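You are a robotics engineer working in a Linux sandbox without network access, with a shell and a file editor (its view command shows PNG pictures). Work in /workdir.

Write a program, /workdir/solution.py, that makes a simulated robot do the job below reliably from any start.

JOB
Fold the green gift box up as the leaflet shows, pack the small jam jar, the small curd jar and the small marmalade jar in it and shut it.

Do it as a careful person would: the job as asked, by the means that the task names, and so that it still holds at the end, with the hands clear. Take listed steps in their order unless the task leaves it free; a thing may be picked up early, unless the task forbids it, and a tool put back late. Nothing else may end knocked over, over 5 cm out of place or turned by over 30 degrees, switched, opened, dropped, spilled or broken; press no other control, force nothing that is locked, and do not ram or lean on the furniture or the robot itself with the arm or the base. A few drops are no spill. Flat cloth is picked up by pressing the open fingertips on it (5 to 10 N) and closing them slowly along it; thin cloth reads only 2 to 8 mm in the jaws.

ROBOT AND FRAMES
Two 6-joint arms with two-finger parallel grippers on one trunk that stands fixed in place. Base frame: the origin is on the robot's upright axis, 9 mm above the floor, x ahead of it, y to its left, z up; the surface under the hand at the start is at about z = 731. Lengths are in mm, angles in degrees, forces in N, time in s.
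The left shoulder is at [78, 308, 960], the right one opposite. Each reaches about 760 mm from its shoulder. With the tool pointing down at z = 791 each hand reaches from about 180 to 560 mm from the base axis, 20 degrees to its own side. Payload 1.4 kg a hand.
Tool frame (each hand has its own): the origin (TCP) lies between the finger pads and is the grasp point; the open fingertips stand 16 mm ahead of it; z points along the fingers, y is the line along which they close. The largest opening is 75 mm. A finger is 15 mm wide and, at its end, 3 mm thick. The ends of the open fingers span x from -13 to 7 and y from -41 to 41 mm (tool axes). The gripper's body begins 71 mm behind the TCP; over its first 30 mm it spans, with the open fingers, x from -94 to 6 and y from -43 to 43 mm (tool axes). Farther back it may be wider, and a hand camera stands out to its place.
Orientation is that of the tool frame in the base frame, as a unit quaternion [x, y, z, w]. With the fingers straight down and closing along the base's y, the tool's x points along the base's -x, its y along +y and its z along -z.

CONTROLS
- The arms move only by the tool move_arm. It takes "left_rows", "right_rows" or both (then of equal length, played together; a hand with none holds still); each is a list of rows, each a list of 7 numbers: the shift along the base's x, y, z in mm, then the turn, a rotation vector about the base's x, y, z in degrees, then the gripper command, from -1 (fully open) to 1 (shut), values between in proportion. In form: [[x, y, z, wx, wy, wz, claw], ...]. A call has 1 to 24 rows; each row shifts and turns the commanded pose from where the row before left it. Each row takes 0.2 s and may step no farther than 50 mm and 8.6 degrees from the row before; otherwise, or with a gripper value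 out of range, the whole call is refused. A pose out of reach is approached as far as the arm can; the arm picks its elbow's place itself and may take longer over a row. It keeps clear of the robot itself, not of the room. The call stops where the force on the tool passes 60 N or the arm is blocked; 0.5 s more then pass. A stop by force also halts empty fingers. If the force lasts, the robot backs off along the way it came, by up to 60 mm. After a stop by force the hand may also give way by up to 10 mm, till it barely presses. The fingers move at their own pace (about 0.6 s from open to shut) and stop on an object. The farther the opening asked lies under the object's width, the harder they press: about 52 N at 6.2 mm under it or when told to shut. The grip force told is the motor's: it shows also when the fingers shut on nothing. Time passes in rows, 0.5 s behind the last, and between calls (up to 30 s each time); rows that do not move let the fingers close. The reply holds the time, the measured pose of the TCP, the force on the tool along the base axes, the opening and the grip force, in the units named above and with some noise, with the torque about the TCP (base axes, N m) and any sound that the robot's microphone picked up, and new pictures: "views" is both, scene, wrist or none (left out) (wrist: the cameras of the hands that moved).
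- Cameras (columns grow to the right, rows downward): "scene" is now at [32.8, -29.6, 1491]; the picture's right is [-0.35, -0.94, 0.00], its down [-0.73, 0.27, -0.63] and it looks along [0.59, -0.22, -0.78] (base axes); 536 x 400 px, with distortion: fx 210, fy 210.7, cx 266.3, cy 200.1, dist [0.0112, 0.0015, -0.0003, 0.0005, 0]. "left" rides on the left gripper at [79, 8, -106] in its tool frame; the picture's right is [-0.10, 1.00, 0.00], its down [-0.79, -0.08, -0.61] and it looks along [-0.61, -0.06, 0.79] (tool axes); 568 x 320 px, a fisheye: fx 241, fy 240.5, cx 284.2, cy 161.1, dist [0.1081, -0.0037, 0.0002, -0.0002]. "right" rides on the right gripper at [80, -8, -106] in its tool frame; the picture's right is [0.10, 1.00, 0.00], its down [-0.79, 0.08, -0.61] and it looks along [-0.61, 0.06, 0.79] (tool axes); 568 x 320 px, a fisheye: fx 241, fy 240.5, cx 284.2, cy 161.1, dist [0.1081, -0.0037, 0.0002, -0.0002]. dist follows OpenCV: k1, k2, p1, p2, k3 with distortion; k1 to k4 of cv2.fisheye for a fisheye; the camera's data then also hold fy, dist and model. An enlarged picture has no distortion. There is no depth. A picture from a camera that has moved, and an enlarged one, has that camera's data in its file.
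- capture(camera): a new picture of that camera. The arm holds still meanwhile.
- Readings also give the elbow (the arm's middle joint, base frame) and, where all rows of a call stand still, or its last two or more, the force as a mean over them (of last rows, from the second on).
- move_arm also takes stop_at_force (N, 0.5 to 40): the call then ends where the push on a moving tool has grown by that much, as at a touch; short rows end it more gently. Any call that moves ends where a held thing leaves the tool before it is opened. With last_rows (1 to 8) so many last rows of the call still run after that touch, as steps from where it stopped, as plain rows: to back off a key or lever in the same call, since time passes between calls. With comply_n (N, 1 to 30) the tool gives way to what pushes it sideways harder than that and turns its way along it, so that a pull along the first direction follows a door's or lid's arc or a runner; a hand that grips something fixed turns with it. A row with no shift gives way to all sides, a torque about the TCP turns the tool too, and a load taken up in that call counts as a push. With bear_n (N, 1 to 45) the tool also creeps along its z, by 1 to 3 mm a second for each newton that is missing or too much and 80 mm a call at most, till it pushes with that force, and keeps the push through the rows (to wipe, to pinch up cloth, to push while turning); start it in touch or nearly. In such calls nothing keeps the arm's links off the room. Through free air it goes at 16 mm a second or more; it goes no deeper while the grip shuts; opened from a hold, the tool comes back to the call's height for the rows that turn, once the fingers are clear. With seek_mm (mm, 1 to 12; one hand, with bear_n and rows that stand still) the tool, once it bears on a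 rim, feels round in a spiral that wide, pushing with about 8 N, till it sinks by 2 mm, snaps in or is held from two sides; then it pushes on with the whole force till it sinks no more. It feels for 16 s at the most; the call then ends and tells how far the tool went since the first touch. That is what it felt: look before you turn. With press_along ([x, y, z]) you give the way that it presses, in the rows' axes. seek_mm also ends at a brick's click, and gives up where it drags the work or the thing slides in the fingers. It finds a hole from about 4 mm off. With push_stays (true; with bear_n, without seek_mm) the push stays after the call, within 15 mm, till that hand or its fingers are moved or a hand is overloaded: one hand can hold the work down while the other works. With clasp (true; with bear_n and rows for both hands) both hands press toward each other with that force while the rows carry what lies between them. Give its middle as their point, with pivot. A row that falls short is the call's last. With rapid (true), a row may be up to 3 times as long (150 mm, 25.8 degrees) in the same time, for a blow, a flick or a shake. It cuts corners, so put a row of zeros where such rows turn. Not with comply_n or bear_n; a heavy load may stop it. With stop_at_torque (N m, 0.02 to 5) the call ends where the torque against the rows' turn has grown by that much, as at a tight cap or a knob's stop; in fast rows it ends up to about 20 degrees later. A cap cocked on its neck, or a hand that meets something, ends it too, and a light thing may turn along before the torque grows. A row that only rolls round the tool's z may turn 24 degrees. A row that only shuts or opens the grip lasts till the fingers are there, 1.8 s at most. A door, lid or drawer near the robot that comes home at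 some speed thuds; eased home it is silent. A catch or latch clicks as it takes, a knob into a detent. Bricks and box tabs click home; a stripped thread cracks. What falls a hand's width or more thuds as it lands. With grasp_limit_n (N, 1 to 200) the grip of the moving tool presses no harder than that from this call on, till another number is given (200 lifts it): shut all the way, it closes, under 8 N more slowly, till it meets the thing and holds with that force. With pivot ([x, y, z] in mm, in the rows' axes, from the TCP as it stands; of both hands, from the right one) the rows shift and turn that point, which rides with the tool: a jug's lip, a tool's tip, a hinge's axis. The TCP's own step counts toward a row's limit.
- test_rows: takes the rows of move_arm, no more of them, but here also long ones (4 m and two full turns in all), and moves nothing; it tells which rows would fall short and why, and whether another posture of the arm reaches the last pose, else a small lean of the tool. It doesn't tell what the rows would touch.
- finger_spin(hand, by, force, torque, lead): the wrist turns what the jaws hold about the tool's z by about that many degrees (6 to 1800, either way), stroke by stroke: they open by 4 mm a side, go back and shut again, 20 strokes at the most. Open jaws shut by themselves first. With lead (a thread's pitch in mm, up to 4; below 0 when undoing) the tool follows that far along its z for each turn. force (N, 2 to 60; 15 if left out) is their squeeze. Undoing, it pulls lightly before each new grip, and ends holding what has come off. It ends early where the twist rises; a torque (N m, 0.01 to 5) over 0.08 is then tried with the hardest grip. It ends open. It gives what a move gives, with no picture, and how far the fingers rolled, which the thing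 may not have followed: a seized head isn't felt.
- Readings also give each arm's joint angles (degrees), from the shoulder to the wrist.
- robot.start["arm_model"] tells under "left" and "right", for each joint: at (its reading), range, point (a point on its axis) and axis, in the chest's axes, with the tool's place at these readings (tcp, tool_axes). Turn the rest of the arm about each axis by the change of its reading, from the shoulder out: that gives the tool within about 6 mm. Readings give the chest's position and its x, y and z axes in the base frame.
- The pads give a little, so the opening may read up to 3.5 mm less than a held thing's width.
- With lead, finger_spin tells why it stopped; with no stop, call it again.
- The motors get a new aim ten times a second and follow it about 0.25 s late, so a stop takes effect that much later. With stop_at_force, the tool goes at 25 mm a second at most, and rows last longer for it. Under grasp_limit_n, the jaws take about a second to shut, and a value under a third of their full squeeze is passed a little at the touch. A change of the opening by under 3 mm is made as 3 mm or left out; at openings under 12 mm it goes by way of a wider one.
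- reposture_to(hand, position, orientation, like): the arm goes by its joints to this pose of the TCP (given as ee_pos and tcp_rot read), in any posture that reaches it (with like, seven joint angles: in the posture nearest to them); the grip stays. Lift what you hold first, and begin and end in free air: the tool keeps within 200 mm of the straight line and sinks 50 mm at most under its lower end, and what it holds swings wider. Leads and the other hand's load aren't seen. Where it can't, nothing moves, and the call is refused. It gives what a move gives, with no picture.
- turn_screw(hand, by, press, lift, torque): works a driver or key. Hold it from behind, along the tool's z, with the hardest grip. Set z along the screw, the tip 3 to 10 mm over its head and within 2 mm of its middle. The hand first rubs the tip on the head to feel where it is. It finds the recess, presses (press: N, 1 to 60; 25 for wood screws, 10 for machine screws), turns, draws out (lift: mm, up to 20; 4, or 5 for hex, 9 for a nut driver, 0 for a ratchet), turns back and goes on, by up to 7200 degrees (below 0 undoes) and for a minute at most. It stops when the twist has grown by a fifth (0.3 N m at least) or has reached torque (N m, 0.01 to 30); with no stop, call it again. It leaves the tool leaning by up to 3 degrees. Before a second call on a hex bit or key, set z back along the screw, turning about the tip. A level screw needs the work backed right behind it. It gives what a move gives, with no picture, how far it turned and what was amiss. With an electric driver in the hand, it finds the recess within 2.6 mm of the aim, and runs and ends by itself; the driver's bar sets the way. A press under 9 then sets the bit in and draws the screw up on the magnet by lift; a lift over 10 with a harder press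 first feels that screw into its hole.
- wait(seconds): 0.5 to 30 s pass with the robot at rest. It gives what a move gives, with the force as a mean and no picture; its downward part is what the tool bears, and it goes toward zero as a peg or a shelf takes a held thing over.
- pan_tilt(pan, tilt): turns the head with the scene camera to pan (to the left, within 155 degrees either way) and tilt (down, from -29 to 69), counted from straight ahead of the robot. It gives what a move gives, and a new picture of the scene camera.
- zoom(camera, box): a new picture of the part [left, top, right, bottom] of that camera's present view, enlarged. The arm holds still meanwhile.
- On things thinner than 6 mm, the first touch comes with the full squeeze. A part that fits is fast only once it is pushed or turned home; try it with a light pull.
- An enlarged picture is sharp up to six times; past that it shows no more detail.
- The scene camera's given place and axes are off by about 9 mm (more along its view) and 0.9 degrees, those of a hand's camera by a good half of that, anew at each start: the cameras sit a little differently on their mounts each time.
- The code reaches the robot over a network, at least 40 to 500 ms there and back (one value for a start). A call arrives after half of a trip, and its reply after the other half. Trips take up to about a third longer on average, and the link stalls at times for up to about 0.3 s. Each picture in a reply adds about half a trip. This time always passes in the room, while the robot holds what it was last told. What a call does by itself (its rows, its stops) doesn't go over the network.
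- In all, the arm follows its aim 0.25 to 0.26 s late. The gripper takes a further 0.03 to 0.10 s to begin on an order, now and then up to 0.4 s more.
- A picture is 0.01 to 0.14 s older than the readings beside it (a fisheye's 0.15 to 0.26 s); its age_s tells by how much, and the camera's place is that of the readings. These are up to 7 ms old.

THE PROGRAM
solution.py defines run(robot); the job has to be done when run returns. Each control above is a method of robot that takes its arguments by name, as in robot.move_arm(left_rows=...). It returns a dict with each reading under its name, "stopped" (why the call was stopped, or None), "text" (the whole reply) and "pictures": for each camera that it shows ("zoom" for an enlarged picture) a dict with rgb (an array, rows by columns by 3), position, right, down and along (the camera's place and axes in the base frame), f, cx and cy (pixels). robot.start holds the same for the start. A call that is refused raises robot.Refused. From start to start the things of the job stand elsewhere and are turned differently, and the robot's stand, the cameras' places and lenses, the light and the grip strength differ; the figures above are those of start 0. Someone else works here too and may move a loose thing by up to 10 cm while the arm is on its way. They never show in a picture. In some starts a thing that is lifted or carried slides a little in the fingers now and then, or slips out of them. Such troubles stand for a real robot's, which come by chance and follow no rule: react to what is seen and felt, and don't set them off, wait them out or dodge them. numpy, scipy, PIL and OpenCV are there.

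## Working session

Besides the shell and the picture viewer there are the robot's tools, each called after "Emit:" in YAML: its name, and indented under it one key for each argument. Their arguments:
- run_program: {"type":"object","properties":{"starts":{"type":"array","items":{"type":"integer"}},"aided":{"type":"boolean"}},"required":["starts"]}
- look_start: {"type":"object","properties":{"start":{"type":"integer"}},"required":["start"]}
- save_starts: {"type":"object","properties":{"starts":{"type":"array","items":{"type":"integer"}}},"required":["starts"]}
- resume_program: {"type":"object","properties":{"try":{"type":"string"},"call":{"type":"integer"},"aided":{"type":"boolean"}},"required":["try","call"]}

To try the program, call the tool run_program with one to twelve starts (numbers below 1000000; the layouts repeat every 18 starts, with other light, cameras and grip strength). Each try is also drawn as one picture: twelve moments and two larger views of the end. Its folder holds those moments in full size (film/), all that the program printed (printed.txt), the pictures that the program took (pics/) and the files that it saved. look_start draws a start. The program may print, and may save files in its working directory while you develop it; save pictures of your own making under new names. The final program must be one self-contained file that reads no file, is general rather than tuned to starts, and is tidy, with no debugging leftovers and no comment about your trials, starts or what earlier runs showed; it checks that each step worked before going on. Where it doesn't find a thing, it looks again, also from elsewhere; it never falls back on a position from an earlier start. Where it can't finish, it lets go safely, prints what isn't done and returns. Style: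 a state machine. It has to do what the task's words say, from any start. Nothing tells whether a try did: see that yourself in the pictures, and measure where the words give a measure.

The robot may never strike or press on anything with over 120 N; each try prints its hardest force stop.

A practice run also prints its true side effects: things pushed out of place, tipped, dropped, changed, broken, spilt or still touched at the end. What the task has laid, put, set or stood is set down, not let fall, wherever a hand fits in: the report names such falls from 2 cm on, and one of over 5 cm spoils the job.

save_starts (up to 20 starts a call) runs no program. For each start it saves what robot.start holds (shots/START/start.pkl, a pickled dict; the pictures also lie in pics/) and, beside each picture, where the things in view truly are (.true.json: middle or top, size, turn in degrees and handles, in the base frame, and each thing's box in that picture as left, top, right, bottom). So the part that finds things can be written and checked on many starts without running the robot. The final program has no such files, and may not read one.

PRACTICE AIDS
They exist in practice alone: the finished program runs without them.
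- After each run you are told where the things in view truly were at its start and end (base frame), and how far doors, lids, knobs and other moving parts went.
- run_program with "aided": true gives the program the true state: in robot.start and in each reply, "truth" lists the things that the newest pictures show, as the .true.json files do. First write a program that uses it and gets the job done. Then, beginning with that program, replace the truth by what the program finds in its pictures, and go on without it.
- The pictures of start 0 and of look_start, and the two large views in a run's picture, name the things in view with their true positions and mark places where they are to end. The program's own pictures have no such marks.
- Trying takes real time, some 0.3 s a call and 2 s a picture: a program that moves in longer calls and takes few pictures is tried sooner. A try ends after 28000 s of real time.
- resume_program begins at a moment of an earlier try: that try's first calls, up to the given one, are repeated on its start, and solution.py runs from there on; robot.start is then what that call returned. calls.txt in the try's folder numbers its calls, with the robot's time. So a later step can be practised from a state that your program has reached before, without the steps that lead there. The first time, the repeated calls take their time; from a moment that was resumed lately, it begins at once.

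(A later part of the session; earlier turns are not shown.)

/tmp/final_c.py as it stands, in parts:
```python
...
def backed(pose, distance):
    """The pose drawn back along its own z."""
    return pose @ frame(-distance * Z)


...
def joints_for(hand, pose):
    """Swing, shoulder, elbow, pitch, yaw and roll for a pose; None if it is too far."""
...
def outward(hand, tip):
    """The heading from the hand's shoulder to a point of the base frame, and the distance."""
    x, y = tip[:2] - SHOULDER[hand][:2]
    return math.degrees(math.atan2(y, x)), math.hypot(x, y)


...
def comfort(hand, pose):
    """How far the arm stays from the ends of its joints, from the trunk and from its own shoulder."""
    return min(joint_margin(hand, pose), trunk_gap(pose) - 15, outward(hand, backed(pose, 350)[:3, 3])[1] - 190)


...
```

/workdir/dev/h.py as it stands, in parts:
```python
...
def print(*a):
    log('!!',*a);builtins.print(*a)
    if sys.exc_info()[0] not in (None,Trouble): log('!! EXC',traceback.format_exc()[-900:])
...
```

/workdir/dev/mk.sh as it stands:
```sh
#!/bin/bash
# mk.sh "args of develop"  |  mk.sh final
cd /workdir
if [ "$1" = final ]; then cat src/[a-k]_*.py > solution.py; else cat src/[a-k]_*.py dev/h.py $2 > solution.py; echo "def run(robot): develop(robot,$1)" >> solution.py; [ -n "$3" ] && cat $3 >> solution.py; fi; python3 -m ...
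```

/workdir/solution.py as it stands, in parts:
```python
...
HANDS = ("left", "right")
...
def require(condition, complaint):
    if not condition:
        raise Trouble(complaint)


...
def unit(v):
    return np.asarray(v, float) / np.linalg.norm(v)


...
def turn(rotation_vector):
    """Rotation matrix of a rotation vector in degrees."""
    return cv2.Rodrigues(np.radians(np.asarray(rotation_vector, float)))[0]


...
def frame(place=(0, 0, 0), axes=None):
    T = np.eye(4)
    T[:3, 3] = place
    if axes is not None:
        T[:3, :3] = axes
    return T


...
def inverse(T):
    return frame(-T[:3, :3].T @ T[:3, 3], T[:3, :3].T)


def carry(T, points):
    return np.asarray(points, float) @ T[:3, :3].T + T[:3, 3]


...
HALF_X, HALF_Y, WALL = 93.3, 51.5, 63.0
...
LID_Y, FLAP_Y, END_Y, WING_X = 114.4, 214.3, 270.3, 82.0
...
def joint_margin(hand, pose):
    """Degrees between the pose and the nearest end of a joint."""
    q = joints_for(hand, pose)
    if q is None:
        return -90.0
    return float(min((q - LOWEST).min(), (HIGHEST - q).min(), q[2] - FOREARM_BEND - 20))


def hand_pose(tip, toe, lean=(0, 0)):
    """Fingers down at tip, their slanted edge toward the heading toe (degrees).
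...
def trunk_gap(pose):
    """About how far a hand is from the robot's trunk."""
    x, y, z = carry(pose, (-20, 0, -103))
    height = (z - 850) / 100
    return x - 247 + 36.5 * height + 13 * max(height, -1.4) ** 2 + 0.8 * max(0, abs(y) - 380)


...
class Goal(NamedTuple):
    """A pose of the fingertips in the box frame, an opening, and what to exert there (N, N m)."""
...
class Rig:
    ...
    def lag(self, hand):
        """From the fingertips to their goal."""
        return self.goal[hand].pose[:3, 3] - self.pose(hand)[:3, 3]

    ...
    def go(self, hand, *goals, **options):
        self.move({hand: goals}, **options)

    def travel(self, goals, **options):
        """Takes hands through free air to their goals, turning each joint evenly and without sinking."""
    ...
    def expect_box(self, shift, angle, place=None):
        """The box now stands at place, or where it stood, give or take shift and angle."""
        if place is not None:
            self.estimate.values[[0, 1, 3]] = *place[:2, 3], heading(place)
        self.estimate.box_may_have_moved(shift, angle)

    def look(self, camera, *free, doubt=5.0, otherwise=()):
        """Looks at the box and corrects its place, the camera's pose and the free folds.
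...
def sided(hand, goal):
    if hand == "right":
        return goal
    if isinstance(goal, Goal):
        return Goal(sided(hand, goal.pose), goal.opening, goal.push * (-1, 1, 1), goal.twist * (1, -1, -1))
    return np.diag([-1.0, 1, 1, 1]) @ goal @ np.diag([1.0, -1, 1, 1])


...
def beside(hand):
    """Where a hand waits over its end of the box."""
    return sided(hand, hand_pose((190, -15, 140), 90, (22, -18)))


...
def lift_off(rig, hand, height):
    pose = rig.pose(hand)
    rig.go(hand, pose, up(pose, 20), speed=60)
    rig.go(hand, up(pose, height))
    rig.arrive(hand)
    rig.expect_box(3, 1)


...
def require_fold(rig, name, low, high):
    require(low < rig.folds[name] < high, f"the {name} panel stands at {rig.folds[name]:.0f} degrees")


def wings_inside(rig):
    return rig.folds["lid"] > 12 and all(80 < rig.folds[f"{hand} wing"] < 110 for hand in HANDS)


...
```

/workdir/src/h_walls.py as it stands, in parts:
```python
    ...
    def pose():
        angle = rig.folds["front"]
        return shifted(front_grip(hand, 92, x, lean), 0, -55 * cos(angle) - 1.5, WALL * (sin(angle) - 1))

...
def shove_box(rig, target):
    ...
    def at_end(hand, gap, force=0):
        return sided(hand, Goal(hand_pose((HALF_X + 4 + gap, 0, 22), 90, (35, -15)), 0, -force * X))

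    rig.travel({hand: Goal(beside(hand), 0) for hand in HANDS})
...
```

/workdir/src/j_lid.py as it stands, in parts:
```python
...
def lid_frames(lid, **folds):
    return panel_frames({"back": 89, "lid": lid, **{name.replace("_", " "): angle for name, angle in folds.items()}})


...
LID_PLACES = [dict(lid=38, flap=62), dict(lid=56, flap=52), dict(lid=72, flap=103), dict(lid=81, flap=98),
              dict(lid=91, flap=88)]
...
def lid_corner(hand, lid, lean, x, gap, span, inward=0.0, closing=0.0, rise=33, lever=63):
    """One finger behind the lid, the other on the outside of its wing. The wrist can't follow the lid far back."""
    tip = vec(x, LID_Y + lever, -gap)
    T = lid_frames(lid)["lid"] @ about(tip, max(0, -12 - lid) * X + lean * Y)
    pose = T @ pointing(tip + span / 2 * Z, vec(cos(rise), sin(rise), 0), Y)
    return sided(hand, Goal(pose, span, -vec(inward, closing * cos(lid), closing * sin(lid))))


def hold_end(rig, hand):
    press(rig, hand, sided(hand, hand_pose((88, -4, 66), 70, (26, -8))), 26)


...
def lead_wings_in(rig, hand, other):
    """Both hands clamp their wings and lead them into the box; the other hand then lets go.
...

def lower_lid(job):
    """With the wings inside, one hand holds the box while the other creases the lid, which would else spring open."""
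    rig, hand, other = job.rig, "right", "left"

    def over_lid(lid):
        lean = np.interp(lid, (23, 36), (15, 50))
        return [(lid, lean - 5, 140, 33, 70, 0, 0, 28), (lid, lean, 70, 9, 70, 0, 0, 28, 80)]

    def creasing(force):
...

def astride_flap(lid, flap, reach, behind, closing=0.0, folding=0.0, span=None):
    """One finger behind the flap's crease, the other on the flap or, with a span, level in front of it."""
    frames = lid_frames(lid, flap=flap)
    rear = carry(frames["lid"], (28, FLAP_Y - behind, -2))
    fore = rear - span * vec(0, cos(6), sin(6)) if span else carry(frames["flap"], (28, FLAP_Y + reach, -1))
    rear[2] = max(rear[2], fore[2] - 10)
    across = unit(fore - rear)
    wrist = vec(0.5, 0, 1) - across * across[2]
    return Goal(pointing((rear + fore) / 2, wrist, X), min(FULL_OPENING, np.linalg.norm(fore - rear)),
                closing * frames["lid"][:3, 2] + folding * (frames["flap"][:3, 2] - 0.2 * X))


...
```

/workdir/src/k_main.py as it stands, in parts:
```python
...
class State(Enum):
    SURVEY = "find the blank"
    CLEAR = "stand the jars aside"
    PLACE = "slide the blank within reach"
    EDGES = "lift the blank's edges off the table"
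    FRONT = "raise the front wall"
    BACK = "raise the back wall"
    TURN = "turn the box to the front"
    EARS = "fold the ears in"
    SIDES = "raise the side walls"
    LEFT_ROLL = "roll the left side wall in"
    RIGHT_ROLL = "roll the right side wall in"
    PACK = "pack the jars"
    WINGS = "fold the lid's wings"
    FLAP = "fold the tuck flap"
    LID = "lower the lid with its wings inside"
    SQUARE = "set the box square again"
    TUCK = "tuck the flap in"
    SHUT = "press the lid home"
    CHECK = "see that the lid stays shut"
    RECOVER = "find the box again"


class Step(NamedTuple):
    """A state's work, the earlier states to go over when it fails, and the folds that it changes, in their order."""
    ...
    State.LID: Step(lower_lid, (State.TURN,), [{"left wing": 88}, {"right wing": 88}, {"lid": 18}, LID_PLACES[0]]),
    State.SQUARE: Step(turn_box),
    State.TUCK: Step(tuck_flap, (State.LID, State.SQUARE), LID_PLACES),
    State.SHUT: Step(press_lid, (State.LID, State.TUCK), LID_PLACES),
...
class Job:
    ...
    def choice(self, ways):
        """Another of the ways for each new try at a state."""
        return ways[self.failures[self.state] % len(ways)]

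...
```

```bash
cd /workdir && cp /tmp/j_c.py src/j_lid.py && cp src/k_main.py /tmp/k_c.py && python3 - <<'E'
p='src/j_lid.py'
s=open(p).read()
a=s.index('def lower_lid(job):');b=s.index('def astride_flap(')
s=s[:a]+'''def bear_down(rig, hand):
    """Adds to the hand's push on the lid for as long as a stiff crease keeps it above its goal."""
    while rig.lag(hand)[2] < -3 and np.linalg.norm(rig.goal[hand].push) < 10:
        goal = rig.goal[hand]
        rig.go(hand, goal._replace(push=goal.push + 1.7 * unit(goal.push)), speed=80, rest=2)


def lower_lid(job):
    """With the wings inside, one hand holds the box while the other creases the lid, which would else spring open."""
    rig, hand, other = job.rig, "right", "left"
    if wings_inside(rig):
        return
    rig.travel({side: beside(side) for side in HANDS})
    lead_wings_in(rig, hand, other)
    require_fold(rig, "lid", job.choice((42, 40, 34, 30)), 75)
    lid = np.clip(rig.folds["lid"] + 3, 38, 48)
    lever = carry(inverse(lid_frames(lid)["lid"]), rig.pose(hand)[:3, 3])[1] - LID_Y
    way_in = ((lid, 20, 56, 2, 38, 1, 2.2, 33, lever), (lid - 2, 45, 60, 3, 62, 0, 1.6, 30, 76),
              (48, 55, 48, 3, 70, 0, 1.6, 28, 88), (78, 55, 48, 3, 70, 0, job.choice((3.3, 4.5)), 22, 76))
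    way_out = ((52, 55, 56, 7, 70, 0, 0, 25, 78), (42, 50, 70, 9, 70, 0, 0, 28, 80), (42, 45, 140, 33, 70, 0, 0, 28))
    hold_end(rig, other)
    rig.go(hand, *[lid_corner(hand, *step) for step in way_in], speed=80, rest=2)
    bear_down(rig, hand)
    rig.go(hand, *[lid_corner(hand, *step) for step in way_out], beside(hand), speed=80)
    rig.folds.update({f"{hand} wing": 88, "lid": 40})
    rig.expect_box(4, 2)
    rig.look(hand, "lid", "flap", f"{hand} wing", doubt=6)
    lift_off(rig, other, 60)
    require(wings_inside(rig), "a wing has stayed outside")


def crease_lid(job):
    """A lid that still stands high is pushed down beside the holding hand, where that can't swing the box round."""
    rig, hand, other = job.rig, "right", "left"

    def behind(lid, gap, force=0.0, x=-15, lever=88):
        T = lid_frames(lid)["lid"]
        return Goal(hand_pose(carry(T, (x, LID_Y + lever, -gap)), 90, (30, -10)), 0, force * T[:3, 2])

    lid = rig.folds["lid"]
    if lid > 28:
        return
    rig.travel({side: beside(side) for side in HANDS})
    hold_end(rig, other)
    rig.go(hand, behind(lid, 25, 0, 130, 125), behind(lid, 25, 0, -15, 125))
    rig.go(hand, behind(lid, 15), behind(lid + 8, 3, 1), behind(55, 3, 2), behind(78, 3, 3.3), speed=60, rest=2)
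    bear_down(rig, hand)
    rig.go(hand, behind(55, 6), behind(35, 10), behind(30, 25, 0, 130, 110), beside(hand), speed=80)
    rig.folds["lid"] = 38
    rig.expect_box(8, 4)
    rig.look(hand, "lid", "flap", doubt=6)
    lift_off(rig, other, 60)
    require_fold(rig, "lid", 28, 100)


'''+s[b:]
open(p,'w').write(s)
p='src/k_main.py'
s=open(p).read()
s=s.replace('''    SQUARE = "set the box square again"
''','''    CREASE = "crease the lid so that it stays low"
    SQUARE = "set the box square again"
''')
s=s.replace('''    State.SQUARE: Step(turn_box),
    State.TUCK: Step(tuck_flap, (State.LID, State.SQUARE), LID_PLACES),''','''    State.CREASE: Step(crease_lid, (State.TURN, State.LID), LID_PLACES[:1]),
    State.SQUARE: Step(turn_box),
    State.TUCK: Step(tuck_flap, (State.LID, State.CREASE, State.SQUARE), LID_PLACES),''')
open(p,'w').write(s)
p='src/h_walls.py'
s=open(p).read()
s=s.replace('''        return sided(hand, Goal(hand_pose((HALF_X + 4 + gap, 0, 22), 90, (35, -15)), 0, -force * X))
''','''        goals = [sided(hand, Goal(hand_pose((HALF_X + 4 + gap, 0, 22), 90, (35, lean)), 0, -force * X))
                 for lean in range(-15, 21, 5)]
        return max(goals, key=lambda goal: min(trunk_gap(rig.box @ goal.pose), 15))
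''')
open(p,'w').write(s)
E
dev/mk.sh final; cp solution.py /tmp/sol_chk.py; cd /tmp && python3 - <<'E'
from sol_chk import *
def behind(lid, gap, force=0.0, x=-15, lever=88,lean=(30,-10)):
    T = lid_frames(lid)["lid"]
    return hand_pose(carry(T, (x, LID_Y + lever, -gap)), 90, lean)
for bx in ((425,0,-90),(420,12,-87),(440,0,-90),(400,0,-100),(410,0,-80)):
  for z in (725,745):
    B=frame((bx[0],bx[1],z),turn(bx[2]*Z))
    for lean in ((30,-10),(30,-20),(30,-30)):
      out=[]
      for lid in (14,25):
        for a in ((lid,25,0,130,125),(lid,25,0,-15,125),(lid,15),(lid+8,3),(55,3),(78,3),(30,25,0,130,110)):
            out.append(round(joint_margin('right',B@behind(*a,lean=lean))))
      print(bx,z,lean,out)
for bx in ((425,0,-90),(384,16,-109),(379,9,-118),(381,-29,-101),(360,0,-130)):
    B=frame((bx[0],bx[1],737),turn(bx[2]*Z))
    print(bx,[(l,round(trunk_gap(B@hand_pose((HALF_X+34,0,22),90,(35,l)))),round(joint_margin('right',B@hand_pose((HALF_X+34,0,22),90,(35,l)))),round(joint_margin('right',frame((425,0,737),turn(-90*Z))@hand_pose((HALF_X+4,0,22),90,(35,l))))) for l in range(-15,21,5)])
E
```

```text
(425, 0, -90) 725 (30, -10) [35, 28, 35, 45, 62, 69, 43, 39, 38, 42, 51, 62, 69, 43]
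(425, 0, -90) 725 (30, -20) [52, 45, 51, 59, 68, 62, 59, 55, 53, 57, 64, 68, 62, 59]
(425, 0, -90) 725 (30, -30) [66, 59, 65, 70, 58, 52, 58, 61, 66, 69, 65, 58, 52, 58]
(425, 0, -90) 745 (30, -10) [31, 23, 32, 42, 58, 66, 39, 35, 34, 39, 49, 58, 66, 39]
(425, 0, -90) 745 (30, -20) [48, 42, 49, 57, 70, 63, 54, 51, 50, 54, 62, 70, 63, 54]
(425, 0, -90) 745 (30, -30) [64, 56, 62, 69, 59, 53, 61, 64, 63, 67, 68, 59, 53, 61]
(420, 12, -87) 725 (30, -10) [33, 24, 32, 43, 59, 67, 41, 37, 35, 40, 49, 59, 67, 41]
(420, 12, -87) 725 (30, -20) [50, 43, 49, 57, 70, 63, 57, 54, 51, 55, 63, 70, 63, 57]
(420, 12, -87) 725 (30, -30) [66, 57, 63, 70, 59, 53, 61, 64, 64, 68, 67, 59, 53, 61]
(420, 12, -87) 745 (30, -10) [29, 19, 29, 40, 57, 65, 37, 33, 31, 36, 46, 57, 65, 37]
(420, 12, -87) 745 (30, -20) [46, 39, 46, 55, 70, 65, 53, 49, 48, 52, 60, 70, 65, 53]
(420, 12, -87) 745 (30, -30) [63, 54, 60, 67, 61, 54, 63, 65, 61, 65, 69, 61, 54, 63]
(440, 0, -90) 725 (30, -10) [33, 20, 29, 40, 57, 65, 41, 37, 32, 37, 46, 57, 65, 41]
(440, 0, -90) 725 (30, -20) [50, 40, 46, 55, 69, 65, 57, 54, 49, 52, 60, 69, 65, 57]
(440, 0, -90) 725 (30, -30) [66, 55, 60, 68, 61, 55, 62, 65, 62, 65, 69, 61, 55, 62]
(440, 0, -90) 745 (30, -10) [28, 15, 25, 37, 55, 63, 37, 33, 28, 33, 44, 55, 63, 37]
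(440, 0, -90) 745 (30, -20) [46, 36, 44, 52, 67, 67, 53, 49, 45, 50, 58, 67, 67, 53]
(440, 0, -90) 745 (30, -30) [63, 52, 58, 65, 63, 56, 65, 65, 59, 63, 70, 63, 56, 65]
(400, 0, -100) 725 (30, -10) [48, 47, 53, 60, 69, 63, 54, 50, 51, 58, 63, 69, 63, 54]
(400, 0, -100) 725 (30, -20) [61, 59, 64, 70, 60, 54, 54, 57, 63, 68, 67, 60, 54, 54]
(400, 0, -100) 725 (30, -30) [52, 69, 67, 62, 52, 47, 43, 46, 67, 63, 58, 52, 47, 43]
(400, 0, -100) 745 (30, -10) [43, 43, 50, 56, 66, 64, 50, 46, 47, 54, 59, 66, 64, 50]
(400, 0, -100) 745 (30, -20) [57, 55, 62, 68, 62, 56, 57, 58, 59, 66, 69, 62, 56, 57]
(400, 0, -100) 745 (30, -30) [55, 66, 69, 64, 54, 49, 46, 50, 70, 66, 60, 54, 49, 46]
(410, 0, -80) 725 (30, -10) [25, 23, 32, 43, 58, 65, 34, 30, 35, 39, 49, 58, 65, 34]
(410, 0, -80) 725 (30, -20) [44, 43, 50, 58, 68, 61, 51, 47, 52, 56, 64, 68, 61, 51]
(410, 0, -80) 725 (30, -30) [60, 59, 64, 70, 56, 50, 61, 61, 66, 69, 65, 56, 50, 61]
(410, 0, -80) 745 (30, -10) [21, 18, 28, 40, 54, 62, 30, 26, 31, 36, 46, 54, 62, 30]
(410, 0, -80) 745 (30, -20) [40, 40, 47, 56, 69, 63, 47, 43, 49, 53, 61, 69, 63, 47]
(410, 0, -80) 745 (30, -30) [58, 56, 62, 69, 58, 52, 61, 60, 63, 67, 67, 58, 52, 61]
(425, 0, -90) [(-15, 171, 57, 59), (-10, 179, 56, 57), (-5, 188, 55, 56), (0, 196, 54, 54), (5, 203, 49, 51), (10, 211, 40, 42), (15, 217, 30, 32), (20, 223, 20, 22)]
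(384, 16, -109) [(-15, 69, 27, 59), (-10, 77, 32, 57), (-5, 85, 36, 56), (0, 93, 40, 54), (5, 100, 45, 51), (10, 107, 50, 42), (15, 114, 50, 32), (20, 120, 48, 22)]
(379, 9, -118) [(-15, 37, 19, 59), (-10, 45, 22, 57), (-5, 53, 26, 56), (0, 60, 29, 54), (5, 67, 33, 51), (10, 73, 37, 42), (15, 80, 42, 32), (20, 85, 46, 22)]
(381, -29, -101) [(-15, 91, 33, 59), (-10, 99, 38, 57), (-5, 108, 43, 56), (0, 116, 49, 54), (5, 123, 53, 51), (10, 131, 52, 42), (15, 137, 50, 32), (20, 144, 46, 22)]
(360, 0, -130) [(-15, -14, 10, 59), (-10, -7, 11, 57), (-5, 0, 13, 56), (0, 6, 14, 54), (5, 12, 17, 51), (10, 18, 19, 42), (15, 24, 22, 32), (20, 29, 26, 22)]
```

```bash
cd /tmp && python3 - <<'E'
from sol_chk import *
for bx in ((425,0,-90),(384,16,-109),(379,9,-118),(381,-29,-101),(360,0,-130),(400,0,-105)):
    B=frame((bx[0]-7,bx[1],737),turn(bx[2]*Z))
    print(bx,[(l,round(comfort('right',B@hand_pose((HALF_X+34,0,22),90,(35,l)))),round(outward('right',backed(B@hand_pose((HALF_X+34,0,22),90,(35,l)),350)[:3,3])[1]-190)) for l in range(-15,21,5)])
B=frame((372,9,737),turn(-118*Z))
for l in (-15,0,15):
  for toe in (90,70,110):
    P=B@hand_pose((HALF_X+34,0,22),toe,(35,l));print(l,toe,joints_for('right',P).round(),carry(P,(80,0,-122)).round(),carry(P,(-94,0,-100)).round())
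E
```

```text
(425, 0, -90) [(-15, 56, 84), (-10, 56, 112), (-5, 55, 141), (0, 54, 169), (5, 50, 198), (10, 41, 226), (15, 32, 254), (20, 22, 281)]
(384, 16, -109) [(-15, -55, -55), (-10, -31, -31), (-5, -6, -6), (0, 20, 20), (5, 43, 47), (10, 48, 75), (15, 50, 102), (20, 48, 129)]
(379, 9, -118) [(-15, -86, -86), (-10, -72, -72), (-5, -53, -53), (0, -31, -31), (5, -6, -6), (10, 19, 19), (15, 40, 45), (20, 44, 71)]
(381, -29, -101) [(-15, -19, -19), (-10, 9, 9), (-5, 38, 38), (0, 47, 67), (5, 53, 95), (10, 52, 124), (15, 50, 152), (20, 47, 179)]
(360, 0, -130) [(-15, -83, -83), (-10, -95, -95), (-5, -100, -100), (0, -95, -95), (5, -81, -81), (10, -63, -63), (15, -41, -41), (20, -18, -18)]
(400, 0, -105) [(-15, -23, -23), (-10, 3, 3), (-5, 31, 31), (0, 47, 59), (5, 53, 87), (10, 52, 115), (15, 50, 143), (20, 48, 170)]
-15 90 [ 27.  18. 157. -33.  -7.  58.] [ 188. -109.  836.] [ 341. -191.  861.]
-15 70 [ 26.  20. 160. -38.  -8.  76.] [201. -91. 852.] [ 326. -213.  841.]
-15 110 [ 30.  17. 155. -30.  -6.  40.] [ 183. -132.  821.] [ 347. -164.  877.]
0 90 [ 19.  22. 147. -17. -23.  53.] [ 209. -128.  859.] [ 368. -198.  841.]
0 70 [ 18.  24. 150. -20. -24.  71.] [ 224. -110.  875.] [ 351. -219.  822.]
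0 110 [ 21.  21. 146. -15. -22.  35.] [ 202. -150.  843.] [ 376. -172.  859.]
15 90 [ 14.  31. 135.   0. -36.  46.] [ 235. -148.  874.] [ 391. -201.  815.]
15 70 [ 12.  32. 138.  -2. -36.  64.] [ 251. -131.  889.] [ 371. -221.  798.]
15 110 [ 15.  30. 134.   1. -35.  28.] [ 227. -168.  858.] [ 400. -177.  834.]
```

```bash
cd /workdir && sed -i 's/min(trunk_gap(rig.box @ goal.pose), 15))/min(comfort(hand, rig.box @ goal.pose), 0))/' src/h_walls.py && sed -i 's/(x, LID_Y + lever, -gap)), 90, (30, -10))/(x, LID_Y + lever, -gap)), 90, (30, -14))/' src/j_lid.py && dev/mk.sh "resume=('192_start149',634),most=4"
```

```text
(no output)
```

Emit:
resume_program:
  try: "192_start149"
  call: 634
  aided: true

```text
start 149: the program ran to its end; ended at 1777 s after 195 calls; force stops 0; side effects: none; picture: runs/194_start149/film.png
truly, at the start (base frame, mm): green gift box middle [425.0, 128.0, 737.0], turned 39.0 degrees; small jam jar middle [357.0, 434.0, 755.0], turned 6.0 degrees; green gift box inside top [422.0, 131.0, 738.0], turned 39.0 degrees; small curd jar middle [539.0, 411.0, 755.0], turned 66.0 degrees; small marmalade jar middle [448.0, -106.0, 755.0], turned -112.0 degrees; green gift box left inner wall middle [274.0, 7.0, 737.0], turned to -0.0 degrees (shut 90.0, open 0.0); green gift box left wall top middle [300.0, 28.0, 737.0], turned to -0.0 degrees (shut 90.0, open 0.0); green gift box left outer wall middle [327.0, 50.0, 737.0], turned to -0.0 degrees (shut 90.0, open 0.0); green gift box left front ear middle [388.0, -6.0, 737.0], turned to -0.0 degrees (shut 90.0, open 0.0); green gift box left back ear middle [286.0, 121.0, 737.0], turned to 0.0 degrees (shut 90.0, open 0.0); green gift box tuck flap middle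 [273.0, 317.0, 737.0], turned to -0.0 degrees (shut 90.0, open 0.0); green gift box lid middle [321.0, 256.0, 737.0], turned to -0.0 degrees (shut 90.0, open 0.0); green gift box left lid wing middle [240.0, 190.0, 737.0], turned to 0.0 degrees (shut 90.0, open 0.0); green gift box right lid wing middle [403.0, 322.0, 737.0], turned to 0.0 degrees (shut 90.0, open 0.0); green gift box front wall middle [477.0, 64.0, 737.0], turned to 0.0 degrees (shut 90.0, open 0.0); green gift box back wall middle [372.0, 193.0, 737.0], turned to -0.0 degrees (shut 90.0, open 0.0)
truly, at the end (base frame, mm): green gift box middle [403.0, 7.0, 737.0], turned -98.0 degrees; small jam jar middle [417.0, 61.0, 758.0], turned -112.0 degrees; green gift box inside top [407.0, 7.0, 738.0], turned -98.0 degrees; small curd jar middle [402.0, 4.0, 758.0], turned -41.0 degrees; small marmalade jar middle [397.0, -55.0, 758.0], turned -63.0 degrees; green gift box right lid wing middle [399.0, -77.0, 833.0], turned to 84.1 degrees (shut 90.0, open 0.0); green gift box left lid wing middle [421.0, 88.0, 833.0], turned to 89.8 degrees (shut 90.0, open 0.0); green gift box right wall top middle [392.0, -82.0, 800.0], turned to 94.7 degrees (shut 90.0, open 0.0); green gift box tuck flap middle [379.0, 11.0, 884.0], turned to 68.7 degrees (shut 90.0, open 0.0); green gift box left wall top middle [415.0, 97.0, 800.0], turned to 94.0 degrees (shut 90.0, open 0.0); green gift box right outer wall middle [391.0, -85.0, 769.0], turned to 89.6 degrees (shut 90.0, open 0.0); green gift box right front ear middle [363.0, -78.0, 767.0], turned to 89.4 degrees (shut 90.0, open 0.0); green gift box right inner wall middle [392.0, -78.0, 769.0], turned to 84.6 degrees (shut 90.0, open 0.0); green gift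 box left outer wall middle [416.0, 100.0, 769.0], turned to 89.6 degrees (shut 90.0, open 0.0); green gift box left front ear middle [387.0, 101.0, 767.0], turned to 89.4 degrees (shut 90.0, open 0.0); green gift box left inner wall middle [415.0, 93.0, 769.0], turned to 85.3 degrees (shut 90.0, open 0.0)
truly, parts that move: green gift box left inner wall turns from 90 (shut) to 0 (open) degrees: -0 at the start, -0 to 85.4 on the way, 85.3 at the end; green gift box left wall top turns from 90 (shut) to 0 (open) degrees: -0 at the start, -0 to 94 on the way, 94 at the end; green gift box left outer wall turns from 90 (shut) to 0 (open) degrees: -0 at the start, -0 to 90.4 on the way, 89.6 at the end; green gift box left front ear turns from 90 (shut) to 0 (open) degrees: -0 at the start, -0 to 90 on the way, 89.4 at the end; green gift box left back ear turns from 90 (shut) to 0 (open) degrees: 0 at the start, 0 to 0 on the way, 0 at the end; green gift box tuck flap turns from 90 (shut) to 0 (open) degrees: -0 at the start, -0 to 122.6 on the way, 68.7 at the end; green gift box lid turns from 90 (shut) to 0 (open) degrees: -0 at the start, -0 to 58 on the way, 27.4 at the end; green gift box left lid wing turns from 90 (shut) to 0 (open) degrees: 0 at the start, 0 to 90.3 on the way, 89.8 at the end
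Trying to crease the lid so that it stays low: the lid panel stands at 26 degrees.
Trying to tuck the flap in: the flap has stayed outside.
Trying to tuck the flap in: the flap has stayed outside.
Trying to tuck the flap in: the flap has stayed outside.
```

```bash
cd /workdir && cp /tmp/final_c.py solution.py && cut -c1-180 runs/194_start149/log.txt | grep -v "m release" | head -70
```

```text
STATE 634 LID box 420 12 -87 rw=83 lw=90 lt=94 rt=94 lo=90 ro=90 lfe=90 li=85 ri=86 flap=64 lid=25
STATE 634 CREASE box 420 12 -87 rw=83 lw=90 lt=94 rt=94 lo=90 ro=90 lfe=90 li=85 ri=86 flap=64 lid=25
   635 m crease_lid L[-189  -15  138] lag[-1  0  2] F[0 0 1] w13.9 R[189 -13 140] lag[ 1 -2  0] F[ 1 -1  1] w75.0
   636 m press L[-88  -5  83] lag[ 0  1 -3] F[ 2  0 -2] w0.0
  637 look press l #0 215/270 err[-6.8 -0.5] -0.5
   638 m press L[-92  -6  66] lag[4 2 0] F[ 2  0 -4] w0.0
   639 m press L[-96  -8  59] lag[8 4 7] F[  1   0 -26] w0.0
   640 m crease_lid R[-18  29 191] lag[ 3 -2 -1] F[0 0 0] w0.0
   641 m crease_lid R[-26  19 124] lag[ 11 -52 -35] F[-2 -4 -9] w0.0
   642 m bear_down R[-16 -10  96] lag[  1 -23  -7] F[-1 -3 -6] w0.0
   643 m bear_down R[-16 -11  95] lag[  1 -21  -6] F[-1 -3 -7] w0.0
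   644 m bear_down R[-16 -11  94] lag[  1 -21  -5] F[ 0 -4 -9] w0.0
   645 m bear_down R[-15 -11  93] lag[  0 -21  -5] F[ -1  -4 -10] w0.0
   647 m crease_lid R[189 -15 141] lag[ 1  0 -1] F[0 0 0] w0.0
  648 look crease_lid r #1 202/238 err[-6.9 -2.4] -0.8 lid=26/27 flap=65/64
   649 m lift_off L[-98 -10  81] lag[ 0  0 -2] F[0 0 0] w0.0
   650 m lift_off L[-98 -10 120] lag[-1  1 -1] F[-1  0  1] w0.0
!! Trying to crease the lid so that it stays low: the lid panel stands at 26 degrees.
STATE 658 RECOVER box 406 9 -95 flap=64 lw=90 lt=94 lid=27 rw=84 lo=90 li=85 rt=95 front=90 back=91 ro=90
   659 m search_box L[-417 -194  242] lag[ 1  1 -2] F[ 0  0 -1] w13.9 R[ 458 -104  240] lag[1 0 0] F[0 0 0] w13.9
  661 look search_box s #2 294/334 err[-5.9  0.2] -0.5 lid=26
   662 m look_at_lid L[-192  -16  139] lag[2 1 1] F[ 1  0 -1] w13.9 R[190 -16 141] lag[ 0  1 -1] F[-2  1 -2] w13.9
   663 m look_at_lid R[151 -26  41] lag[-1  1 -1] F[-2  1  1] w75.0
  664 look look_at_lid r #5 246/258 err[-6.1  0.2] -0.6 lid=26/27 flap=65
   665 m look_at_lid R[189 -16 138] lag[1 1 2] F[ 2 -1  3] w75.0
STATE 665 TURN box 406 9 -95 rw=84 lw=90 rt=95 lt=94 ro=90 lo=90 ri=85 li=85 flap=64 lid=27 front=90
STATE 665 LID box 406 9 -95 rw=84 lw=90 rt=95 lt=94 ro=90 lo=90 ri=85 li=85 flap=64 lid=27 front=90
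STATE 665 CREASE box 406 9 -95 rw=84 lw=90 rt=95 lt=94 ro=90 lo=90 ri=85 li=85 flap=64 lid=27 front=90
   666 m crease_lid L[-190  -15  140] lag[0 0 0] F[ 1  0 -1] w13.9 R[190 -14 140] lag[ 0 -1  0] F[1 0 1] w75.0
   667 m press L[-89  -2  82] lag[ 1 -2 -2] F[ 2  1 -3] w0.0
  668 look press l #11 164/205 err[-6.6 -0.4] -0.5
   669 m press L[-91  -5  66] lag[3 1 0] F[ 2  1 -4] w0.0
   670 m press L[-95  -6  61] lag[7 2 5] F[  2   0 -27] w0.0
   671 m crease_lid R[-17  23 189] lag[2 0 0] F[0 0 0] w0.0
   672 m crease_lid R[-21 -10 102] lag[  6 -23 -13] F[-1 -3 -6] w0.0
   673 m bear_down R[-21 -11 101] lag[  6 -21 -12] F[-2 -3 -8] w0.0
   674 m bear_down R[-20 -11 100] lag[  5 -21 -11] F[-2 -3 -9] w0.0
   675 m bear_down R[-20 -12  99] lag[  5 -20 -11] F[ -2  -3 -11] w0.0
   676 m bear_down R[-20 -12  98] lag[  5 -20 -10] F[ -1  -4 -12] w0.0
   678 m crease_lid R[190 -14 140] lag[ 0 -1  0] F[1 0 0] w0.0
  679 look crease_lid r #12 239/276 err[-5.9  0.8] -0.8 lid=28/28 flap=65/64
   680 m lift_off L[-92  -6  83] lag[-1 -1 -1] F[-1  0  0] w0.0
   681 m lift_off L[-93  -6 123] lag[ 0 -1 -1] F[0 0 0] w0.0
STATE 681 SQUARE box 403 9 -97 lw=90 lt=94 flap=64 lo=90 li=85 lid=28 rw=85 rt=95 front=90 back=91 ro=90
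STATE 681 TUCK box 403 9 -97 lw=90 lt=94 flap=64 lo=90 li=85 lid=28 rw=85 rt=95 front=90 back=91 ro=90
   682 m tuck_flap L[-191  -14  140] lag[ 1 -1  0] F[0 0 0] w0.0 R[191 -14 140] lag[-1 -1  0] F[0 0 0] w0.0
   683 m press L[-88  -5  81] lag[ 0  1 -1] F[ 1  0 -2] w0.0
  684 look press l #13 200/240 err[-6.8 -1. ] -0.2
   685 m press L[-91  -5  66] lag[3 1 0] F[ 2  1 -4] w0.0
   686 m press L[-94  -5  62] lag[6 1 4] F[  2   0 -27] w0.0
   687 m tuck_flap R[ 28  -5 175] lag[ 0 -1 -1] F[ 0  0 -1] w70.0
  688 look tuck_flap r #14 119/141 err[-9.2  1.3] -0.3 lid=27/28 flap=66/64
   689 m tuck_flap R[ 30  -5 150] lag[-2  0 -1] F[-1  0 -2] w63.9 L[-93  -3  61] lag[ 5 -1  5] F[  1   0 -26] w0.0
   690 m tuck_flap R[ 30 -18 117] lag[-2  1  0] F[ 0  1 -1] w67.0 L[-93  -4  61] lag[5 0 5] F[  1   0 -26] w0.0
   691 m tuck_flap R[ 31 -12 107] lag[-3  1  2] F[-1  2 -1] w64.3 L[-94  -4  61] lag[6 0 5] F[  1  -1 -26] w0.0
   692 m tuck_flap R[ 32 -10 104] lag[-4  2  2] F[-1  2 -1] w56.8 L[-93  -4  61] lag[5 0 5] F[  1  -1 -25] w0.0
   693 m tuck_flap R[ 31  -8 100] lag[-3  3  3] F[ 0  3 -1] w49.0 L[-93  -4  61] lag[5 0 5] F[  1  -1 -25] w0.0
  694 look glance r #15 94/109 err[-6.  -4.6] -0.6 lid=44/46 flap=118/116
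   695 m tuck_flap R[ 30 -12  83] lag[-2 -2  0] F[ 0  1 -1] w49.1 L[-93  -4  61] lag[5 0 5] F[  1  -2 -26] w0.0
   696 m tuck_flap R[ 27 -23  88] lag[  1 -11  -7] F[-2 -2 -7] w58.3 L[-93  -1  62] lag[ 5 -3  4] F[  1   1 -26] w0.0
   697 m tuck_flap R[ 23 -18  78] lag[  5 -23 -12] F[-2 -2 -9] w68.3 L[-93  -1  62] lag[ 5 -3  4] F[  1   0 -26] w0.0
   698 m tuck_flap R[ 24 -20  75] lag[  4 -21 -11] F[ -3  -2 -14] w68.3 L[-93  -2  62] lag[ 5 -2  4] F[  1   0 -26] w0.0
   699 m tuck_flap R[ 25 -15  79] lag[ 0 -5 -4] F[-1  0 -1] w72.4
   700 m lift_off R[ 27 -16 100] lag[-2  1 -1] F[0 0 0] w72.4
   701 m lift_off R[ 26 -15 160] lag[-2  0  0] F[1 0 1] w75.0
   702 m lift_off L[-91  -3  84] lag[-2  0 -3] F[-1  0  0] w0.0
   703 m lift_off L[-91  -1 143] lag[-2 -1 -2] F[-1  0  0] w0.0
   704 m look_at_lid L[-191  -15  139] lag[1 0 1] F[0 0 1] w0.0 R[191 -16 140] lag[-1  1  0] F[0 0 0] w75.0
   705 m look_at_lid R[152 -25  41] lag[-2  0 -1] F[-2  1  0] w75.0
  706 look look_at_lid r #17 224/247 err[-6.9 -0.1] -1.1 lid=29 flap=68
```

```bash
cd /workdir && cat src/i_jars.py; grep -E "^STATE [0-9]+ (PACK|WINGS)" runs/192_start149/log.txt | cut -c1-260; ls runs/194_start149/pics | head -40
```

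```text
# ---------------------------------------------------------------- jars

JAR_COUNT, JAR_GRIP = 3, 25
SLOTS = {"left": [(0, -3), (-50, 10), (50, 10)], "right": [(0, -3), (50, 10), (-50, 10)]}
PACKING_ROOM = at_height(both_halves([(130, -90), (170, 110), (110, 220)]), 0)


def hand_for(point):
    return "left" if point[1] > 0 else "right"


def in_box(rig, jar):
    return np.all(abs(carry(inverse(rig.box), jar.middle)[:2]) < (HALF_X, HALF_Y))


def spots_in_box(rig, jars):
    return [carry(inverse(rig.box), jar.middle)[:2] for jar in jars if jar.upright and in_box(rig, jar)][:JAR_COUNT]


def slots_for(spots):
    return min(itertools.permutations(SLOTS["left"], len(spots)), key=lambda slots: np.sum(np.subtract(slots, spots) ** 2))


def jars_on_table(job):
    """The middles of the jars that stand outside the box. If the hands hide one, they wait elsewhere."""
    rig, table, jars = job.rig, job.table, []

    def with_those_in(picture, camera):
        seen = [jar for jar in find_jars(picture, camera, rig.box[2, 3])
                if table.margin(jar.middle) > 0 and jar.middle[0] < 850]
        job.filled = max(job.filled, set(slots_for(spots_in_box(rig, seen))), key=len)
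        return distinct(jars + [jar for jar in seen if not in_box(rig, jar)])

    def missing():
        return sum(jar.upright for jar in jars) + len(job.filled) < JAR_COUNT

    for waiting in ((), (330, 230, 40)):
        rig.travel({hand: aside(rig, hand, *waiting) for hand in HANDS})
        for along in np.linspace(table.ends[0], table.ends[1] - 500, 3):
            strip = list(itertools.product((0, 520), (along, along + 500), rig.box[2:3, 3]))
            picture = rig.close_up(carry(table.frame, strip))
            jars = with_those_in(picture, rig.head_camera(picture))
        for hand in HANDS:
            if missing():
                jars = with_those_in(*rig.view(hand))
        if not missing():
            break
    require(len(jars) + len(job.filled) >= JAR_COUNT, "a jar isn't in view")
    return [jar.middle for jar in jars[:JAR_COUNT - len(job.filled)]]


def grasp_comfort(table, hand, pose, others):
    """How far a hand that is round a jar stays from its limits, the leaflet and the other jars."""
    fingers = carry(pose, list(itertools.product((6, -25), (-42, 42), (0,))) + [(6, 0, -25), (-50, 0, -45)])
    gaps = [np.linalg.norm(fingers - other, axis=1).min() - 30 for other in others]
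    corners = carry(pose, HAND_CORNERS)
    return min(comfort(hand, pose), comfort(hand, up(pose, 60)), table.leaflet_gap(corners).min() - 5,
               corners[:, 2].min() - pose[2, 3] + JAR_HEIGHT / 2, *gaps)


def jar_grasp(table, hand, middle, others, destination):
    """The plainest grasp, in the base frame, that is comfortable here and at destination(grasp, middle)."""
    def merit(way):
        pose = leaning(hand, middle + 7 * Z, *way) @ frame((5, 0, 8))
        least = min(grasp_comfort(table, hand, end, others) for end in (pose, destination(pose, middle)))
        return 10 * min(least, 12) - abs(way[0] - 8) - abs(way[1]) / 6 - 150 * abs(pose[2, 1]), pose

    return max(map(merit, itertools.product(range(-45, 66, 5), range(-90, 91, 15))), key=lambda pair: pair[0])[1]


def sight_jar(rig, hand, middle, others):
    """Where the hand's camera sees the jar near middle. The size that it sees tells the hand's true height."""
    picture, camera = rig.view(hand)
    seen = [jar.middle for jar in find_jars(picture, camera, rig.box[2, 3])
            if np.linalg.norm(jar.middle - middle) < 130 and not in_box(rig, jar)
            and all(np.linalg.norm(jar.middle - other) > 30 for other in others)]
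    require(seen, "the jar has gone")
    rough = min(seen, key=lambda point: np.linalg.norm(point - middle))
    exact = ranged(picture, camera, rough)
    if exact is None or abs(exact[2] - rough[2]) > 25:
        return rough
    rig.trim[hand][2] += rough[2] - exact[2]
    return vec(*exact[:2], rough[2])


def take_jar(rig, table, hand, middle, others, destination):
    """Grips the jar that was seen at middle. Returns the hand's pose now and at the destination."""
    for _ in range(4):
        pose = jar_grasp(table, hand, middle, others, destination)
        rig.travel({hand: Goal(inverse(rig.box) @ up(pose, 60), FULL_OPENING)}, grasp_limit_n=200)
        before, middle = middle, sight_jar(rig, hand, middle, others)
        if np.linalg.norm(middle - before) < 12:
            break
    pose = shifted(pose, *(middle - before))
    rig.go(hand, inverse(rig.box) @ up(pose, 35))
    rig.settle(hand, tolerance=2)
    rig.go(hand, inverse(rig.box) @ pose, speed=80)
    require(abs(rig.lag(hand)[2]) < 8, "the fingers have met something")
    rig.go(hand, Goal(inverse(rig.box) @ pose, 0), grasp_limit_n=JAR_GRIP, rest=5)
    require_jar(rig, hand)
    return inverse(rig.box) @ pose, inverse(rig.box) @ destination(pose, middle)


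def holds_jar(rig, hand):
    return rig.opening[hand] == 0 and 34 < rig.width(hand) < 48


def require_jar(rig, hand):
    require(holds_jar(rig, hand), f"the {hand} hand holds no jar")


def set_down(rig, hand, pose, clear, tolerance=20):
    rig.go(hand, Goal(pose, push=-2 * Z), speed=50)
    require_jar(rig, hand)
    require(rig.lag(hand)[2] > -tolerance, "the jar has met something on its way down")
    rig.go(hand, Goal(pose, 53), None, None, up(pose, clear), grasp_limit_n=200)


@contextlib.contextmanager
def carrying(rig, hand, origin):
    """Whatever goes wrong on the way, a jar that is still held is stood back where it was."""
    try:
        yield
    except Trouble:
        if holds_jar(rig, hand):
            rig.go(hand, *[up(pose, 100 - pose[2, 3]) for pose in (rig.pose(hand), origin)], up(origin, 25))
            set_down(rig, hand, origin, 60)
        raise


def parking_spot(table, room, middle, others):
    spots = at_height(GRID[::4, ::4].reshape(-1, 2), middle[2])
    spots = spots[(table.margin(spots) > 55) & (table.leaflet_gap(spots) > 70) & (spots[:, 0] > 300)]
    spots = [spot for spot in spots if hand_for(spot) == hand_for(middle) and room(spot) > 10
             and all(np.linalg.norm(spot - other) > 100 for other in others)]
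    require(spots, "there is no room for a jar")
    return min(spots, key=lambda spot: np.linalg.norm(spot - middle) - 10 * min(room(spot), 35))


def move_jar(rig, table, middle, spot, others):
    hand = hand_for(middle)

    def destination(grasp, middle):
        swing = outward(hand, spot)[0] - outward(hand, middle)[0]
        return about(spot, swing * Z) @ shifted(grasp, *(spot - middle))

    here, there = take_jar(rig, table, hand, middle, others, destination)
    crossing = any(np.linalg.norm(np.linspace(middle, spot, 20) - other, axis=1).min() < 80 for other in others)
    with carrying(rig, hand, here):
        rig.go(hand, *[up(end, 60 if crossing else 24) for end in (here, there)])
        set_down(rig, hand, there, 60)


def park_jars(job, area, reach):
    """Stands the jars outside an area and within a reach of the shoulders. Returns their middles."""
    def room(middle):
        return min(reach - outward(hand_for(middle), middle)[1], gap_to(area, middle) - 30)

    for _ in range(3 * JAR_COUNT):
        jars = jars_on_table(job)
        if all(room(middle) > 0 for middle in jars):
            return jars
        middle, *others = sorted(jars, key=lambda middle: (room(middle) > 0, -abs(middle[1])))
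        move_jar(job.rig, job.table, middle, parking_spot(job.table, room, middle, others), others)
    raise Trouble("a jar is still in the way")


def clear_jars(job):
    park_jars(job, work_area(job.table, job.rig.box, job.plan), 630)


def pack_jar(job, middle, others):
    rig, hand = job.rig, hand_for(middle)
    side, slot = 1 if hand == "right" else -1, next(slot for slot in SLOTS[hand] if slot not in job.filled)

    def destination(grasp, middle):
        closing = math.degrees(math.atan2(grasp[1, 1], grasp[0, 1]))
        return rig.box @ frame((*slot, BOARD + JAR_HEIGHT / 2), turn((-90 * side - closing) * Z)) @ shifted(grasp, *-middle)

    here, inside = take_jar(rig, job.table, hand, middle, others, destination)
    halfway = frame((220 * side, -10, 115), between(here, inside, 0.6)[:3, :3])
    roomy = shifted(inside, 0.1 * slot[0], 0, 0)
    with carrying(rig, hand, here):
        rig.go(hand, up(here, 60), halfway, up(roomy, 85))
        require_jar(rig, hand)
        rig.look(hand)
        rig.go(hand, up(roomy, 72), up(roomy, 48), speed=80)
        rig.settle(hand, tolerance=2)
        rig.go(hand, up(roomy, 20), speed=50)
        set_down(rig, hand, inside, 90, tolerance=12)
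    job.filled.add(slot)
    rig.go(hand, beside(hand))


def shift_jar(rig, spot, slot):
    hand, side = ("right", 1) if spot[0] > 0 else ("left", -1)
    here, there = (sided(hand, hand_pose((side * x + 3, np.clip(y, -17, 17), 29), 180, (8, -y / 3))) for x, y in (spot, slot))
    rig.travel({hand: beside(hand)})
    rig.travel({hand: Goal(up(here, 60), 56)})
    rig.look(hand)
    rig.go(hand, up(here, 42))
    rig.settle(hand, tolerance=2)
    rig.go(hand, Goal(here, push=-Z), speed=40)
    rig.go(hand, Goal(here, 0), grasp_limit_n=JAR_GRIP, rest=5)
    require_jar(rig, hand)
    rig.go(hand, up(here, 9), up(there, 9), speed=50)
    rig.settle(hand, tolerance=2)
    set_down(rig, hand, there, 85)
    rig.go(hand, beside(hand))


def arrange_jars(job):
    """Stands packed jars back in their slots. Elsewhere they would be in the way of the next jar, a wing or the flap."""
    rig = job.rig
    for _ in range(2 * len(job.filled)):
        rig.look("scene")
        picture = rig.close_up(carry(rig.box, np.concatenate(box_outlines(rig.folds))))
        spots = spots_in_box(rig, find_jars(picture, rig.head_camera(picture), rig.box[2, 3] + BOARD))
        slots = slots_for(spots)
        job.filled = max(set(slots), job.filled, key=len)
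        astray = [(spot, slot) for spot, slot in zip(spots, slots) if abs(spot[0] - slot[0]) > 7.5 or spot[1] < -19]
        if not astray:
            return
        shift_jar(rig, *min(astray, key=lambda pair: abs(pair[1][0])))
        rig.travel({hand: aside(rig, hand) for hand in HANDS})


def pack_jars(job):
    for _ in range(2 * JAR_COUNT):
        jars = park_jars(job, [hull(carry(job.rig.box, PACKING_ROOM))], 520)
        arrange_jars(job)
        if not jars:
            return
        hands = [hand_for(middle) for middle in jars]
        jars.sort(key=lambda middle: (-hands.count(hand_for(middle)), abs(middle[1])))
        pack_jar(job, jars[0], jars[1:])
    raise Trouble("a jar is still outside")
STATE 425 PACK box 415 -16 -84 rt=94 ri=86 ro=90 rfe=89 rbe=89 lid=-36 lt=93 front=89 back=89 lo=90 flap=10 jam[357, 434, 755] cur[539, 411, 755] mar[628, -276, 755]
STATE 509 WINGS box 415 -16 -84 rt=94 rfe=89 ro=90 ri=86 lt=93 lfe=89 rbe=89 jam[417, 36, 758] cur[411, -16, 758] mar[425, -70, 758]
704_left.json
704_left.png
715_right.json
715_right.png
727_scene.json
727_scene.png
728_zoom.json
728_zoom.png
731_right.json
731_right.png
735_left.json
735_left.png
746_right.json
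746_right.png
751_left.json
751_left.png
756_right.json
756_right.png
762_right.json
762_right.png
774_right.json
774_right.png
785_scene.json
785_scene.png
786_zoom.json
786_zoom.png
789_right.json
789_right.png
793_left.json
793_left.png
804_right.json
804_right.png
809_left.json
809_left.png
814_right.json
814_right.png
820_right.json
820_right.png
832_right.json
832_right.png
```

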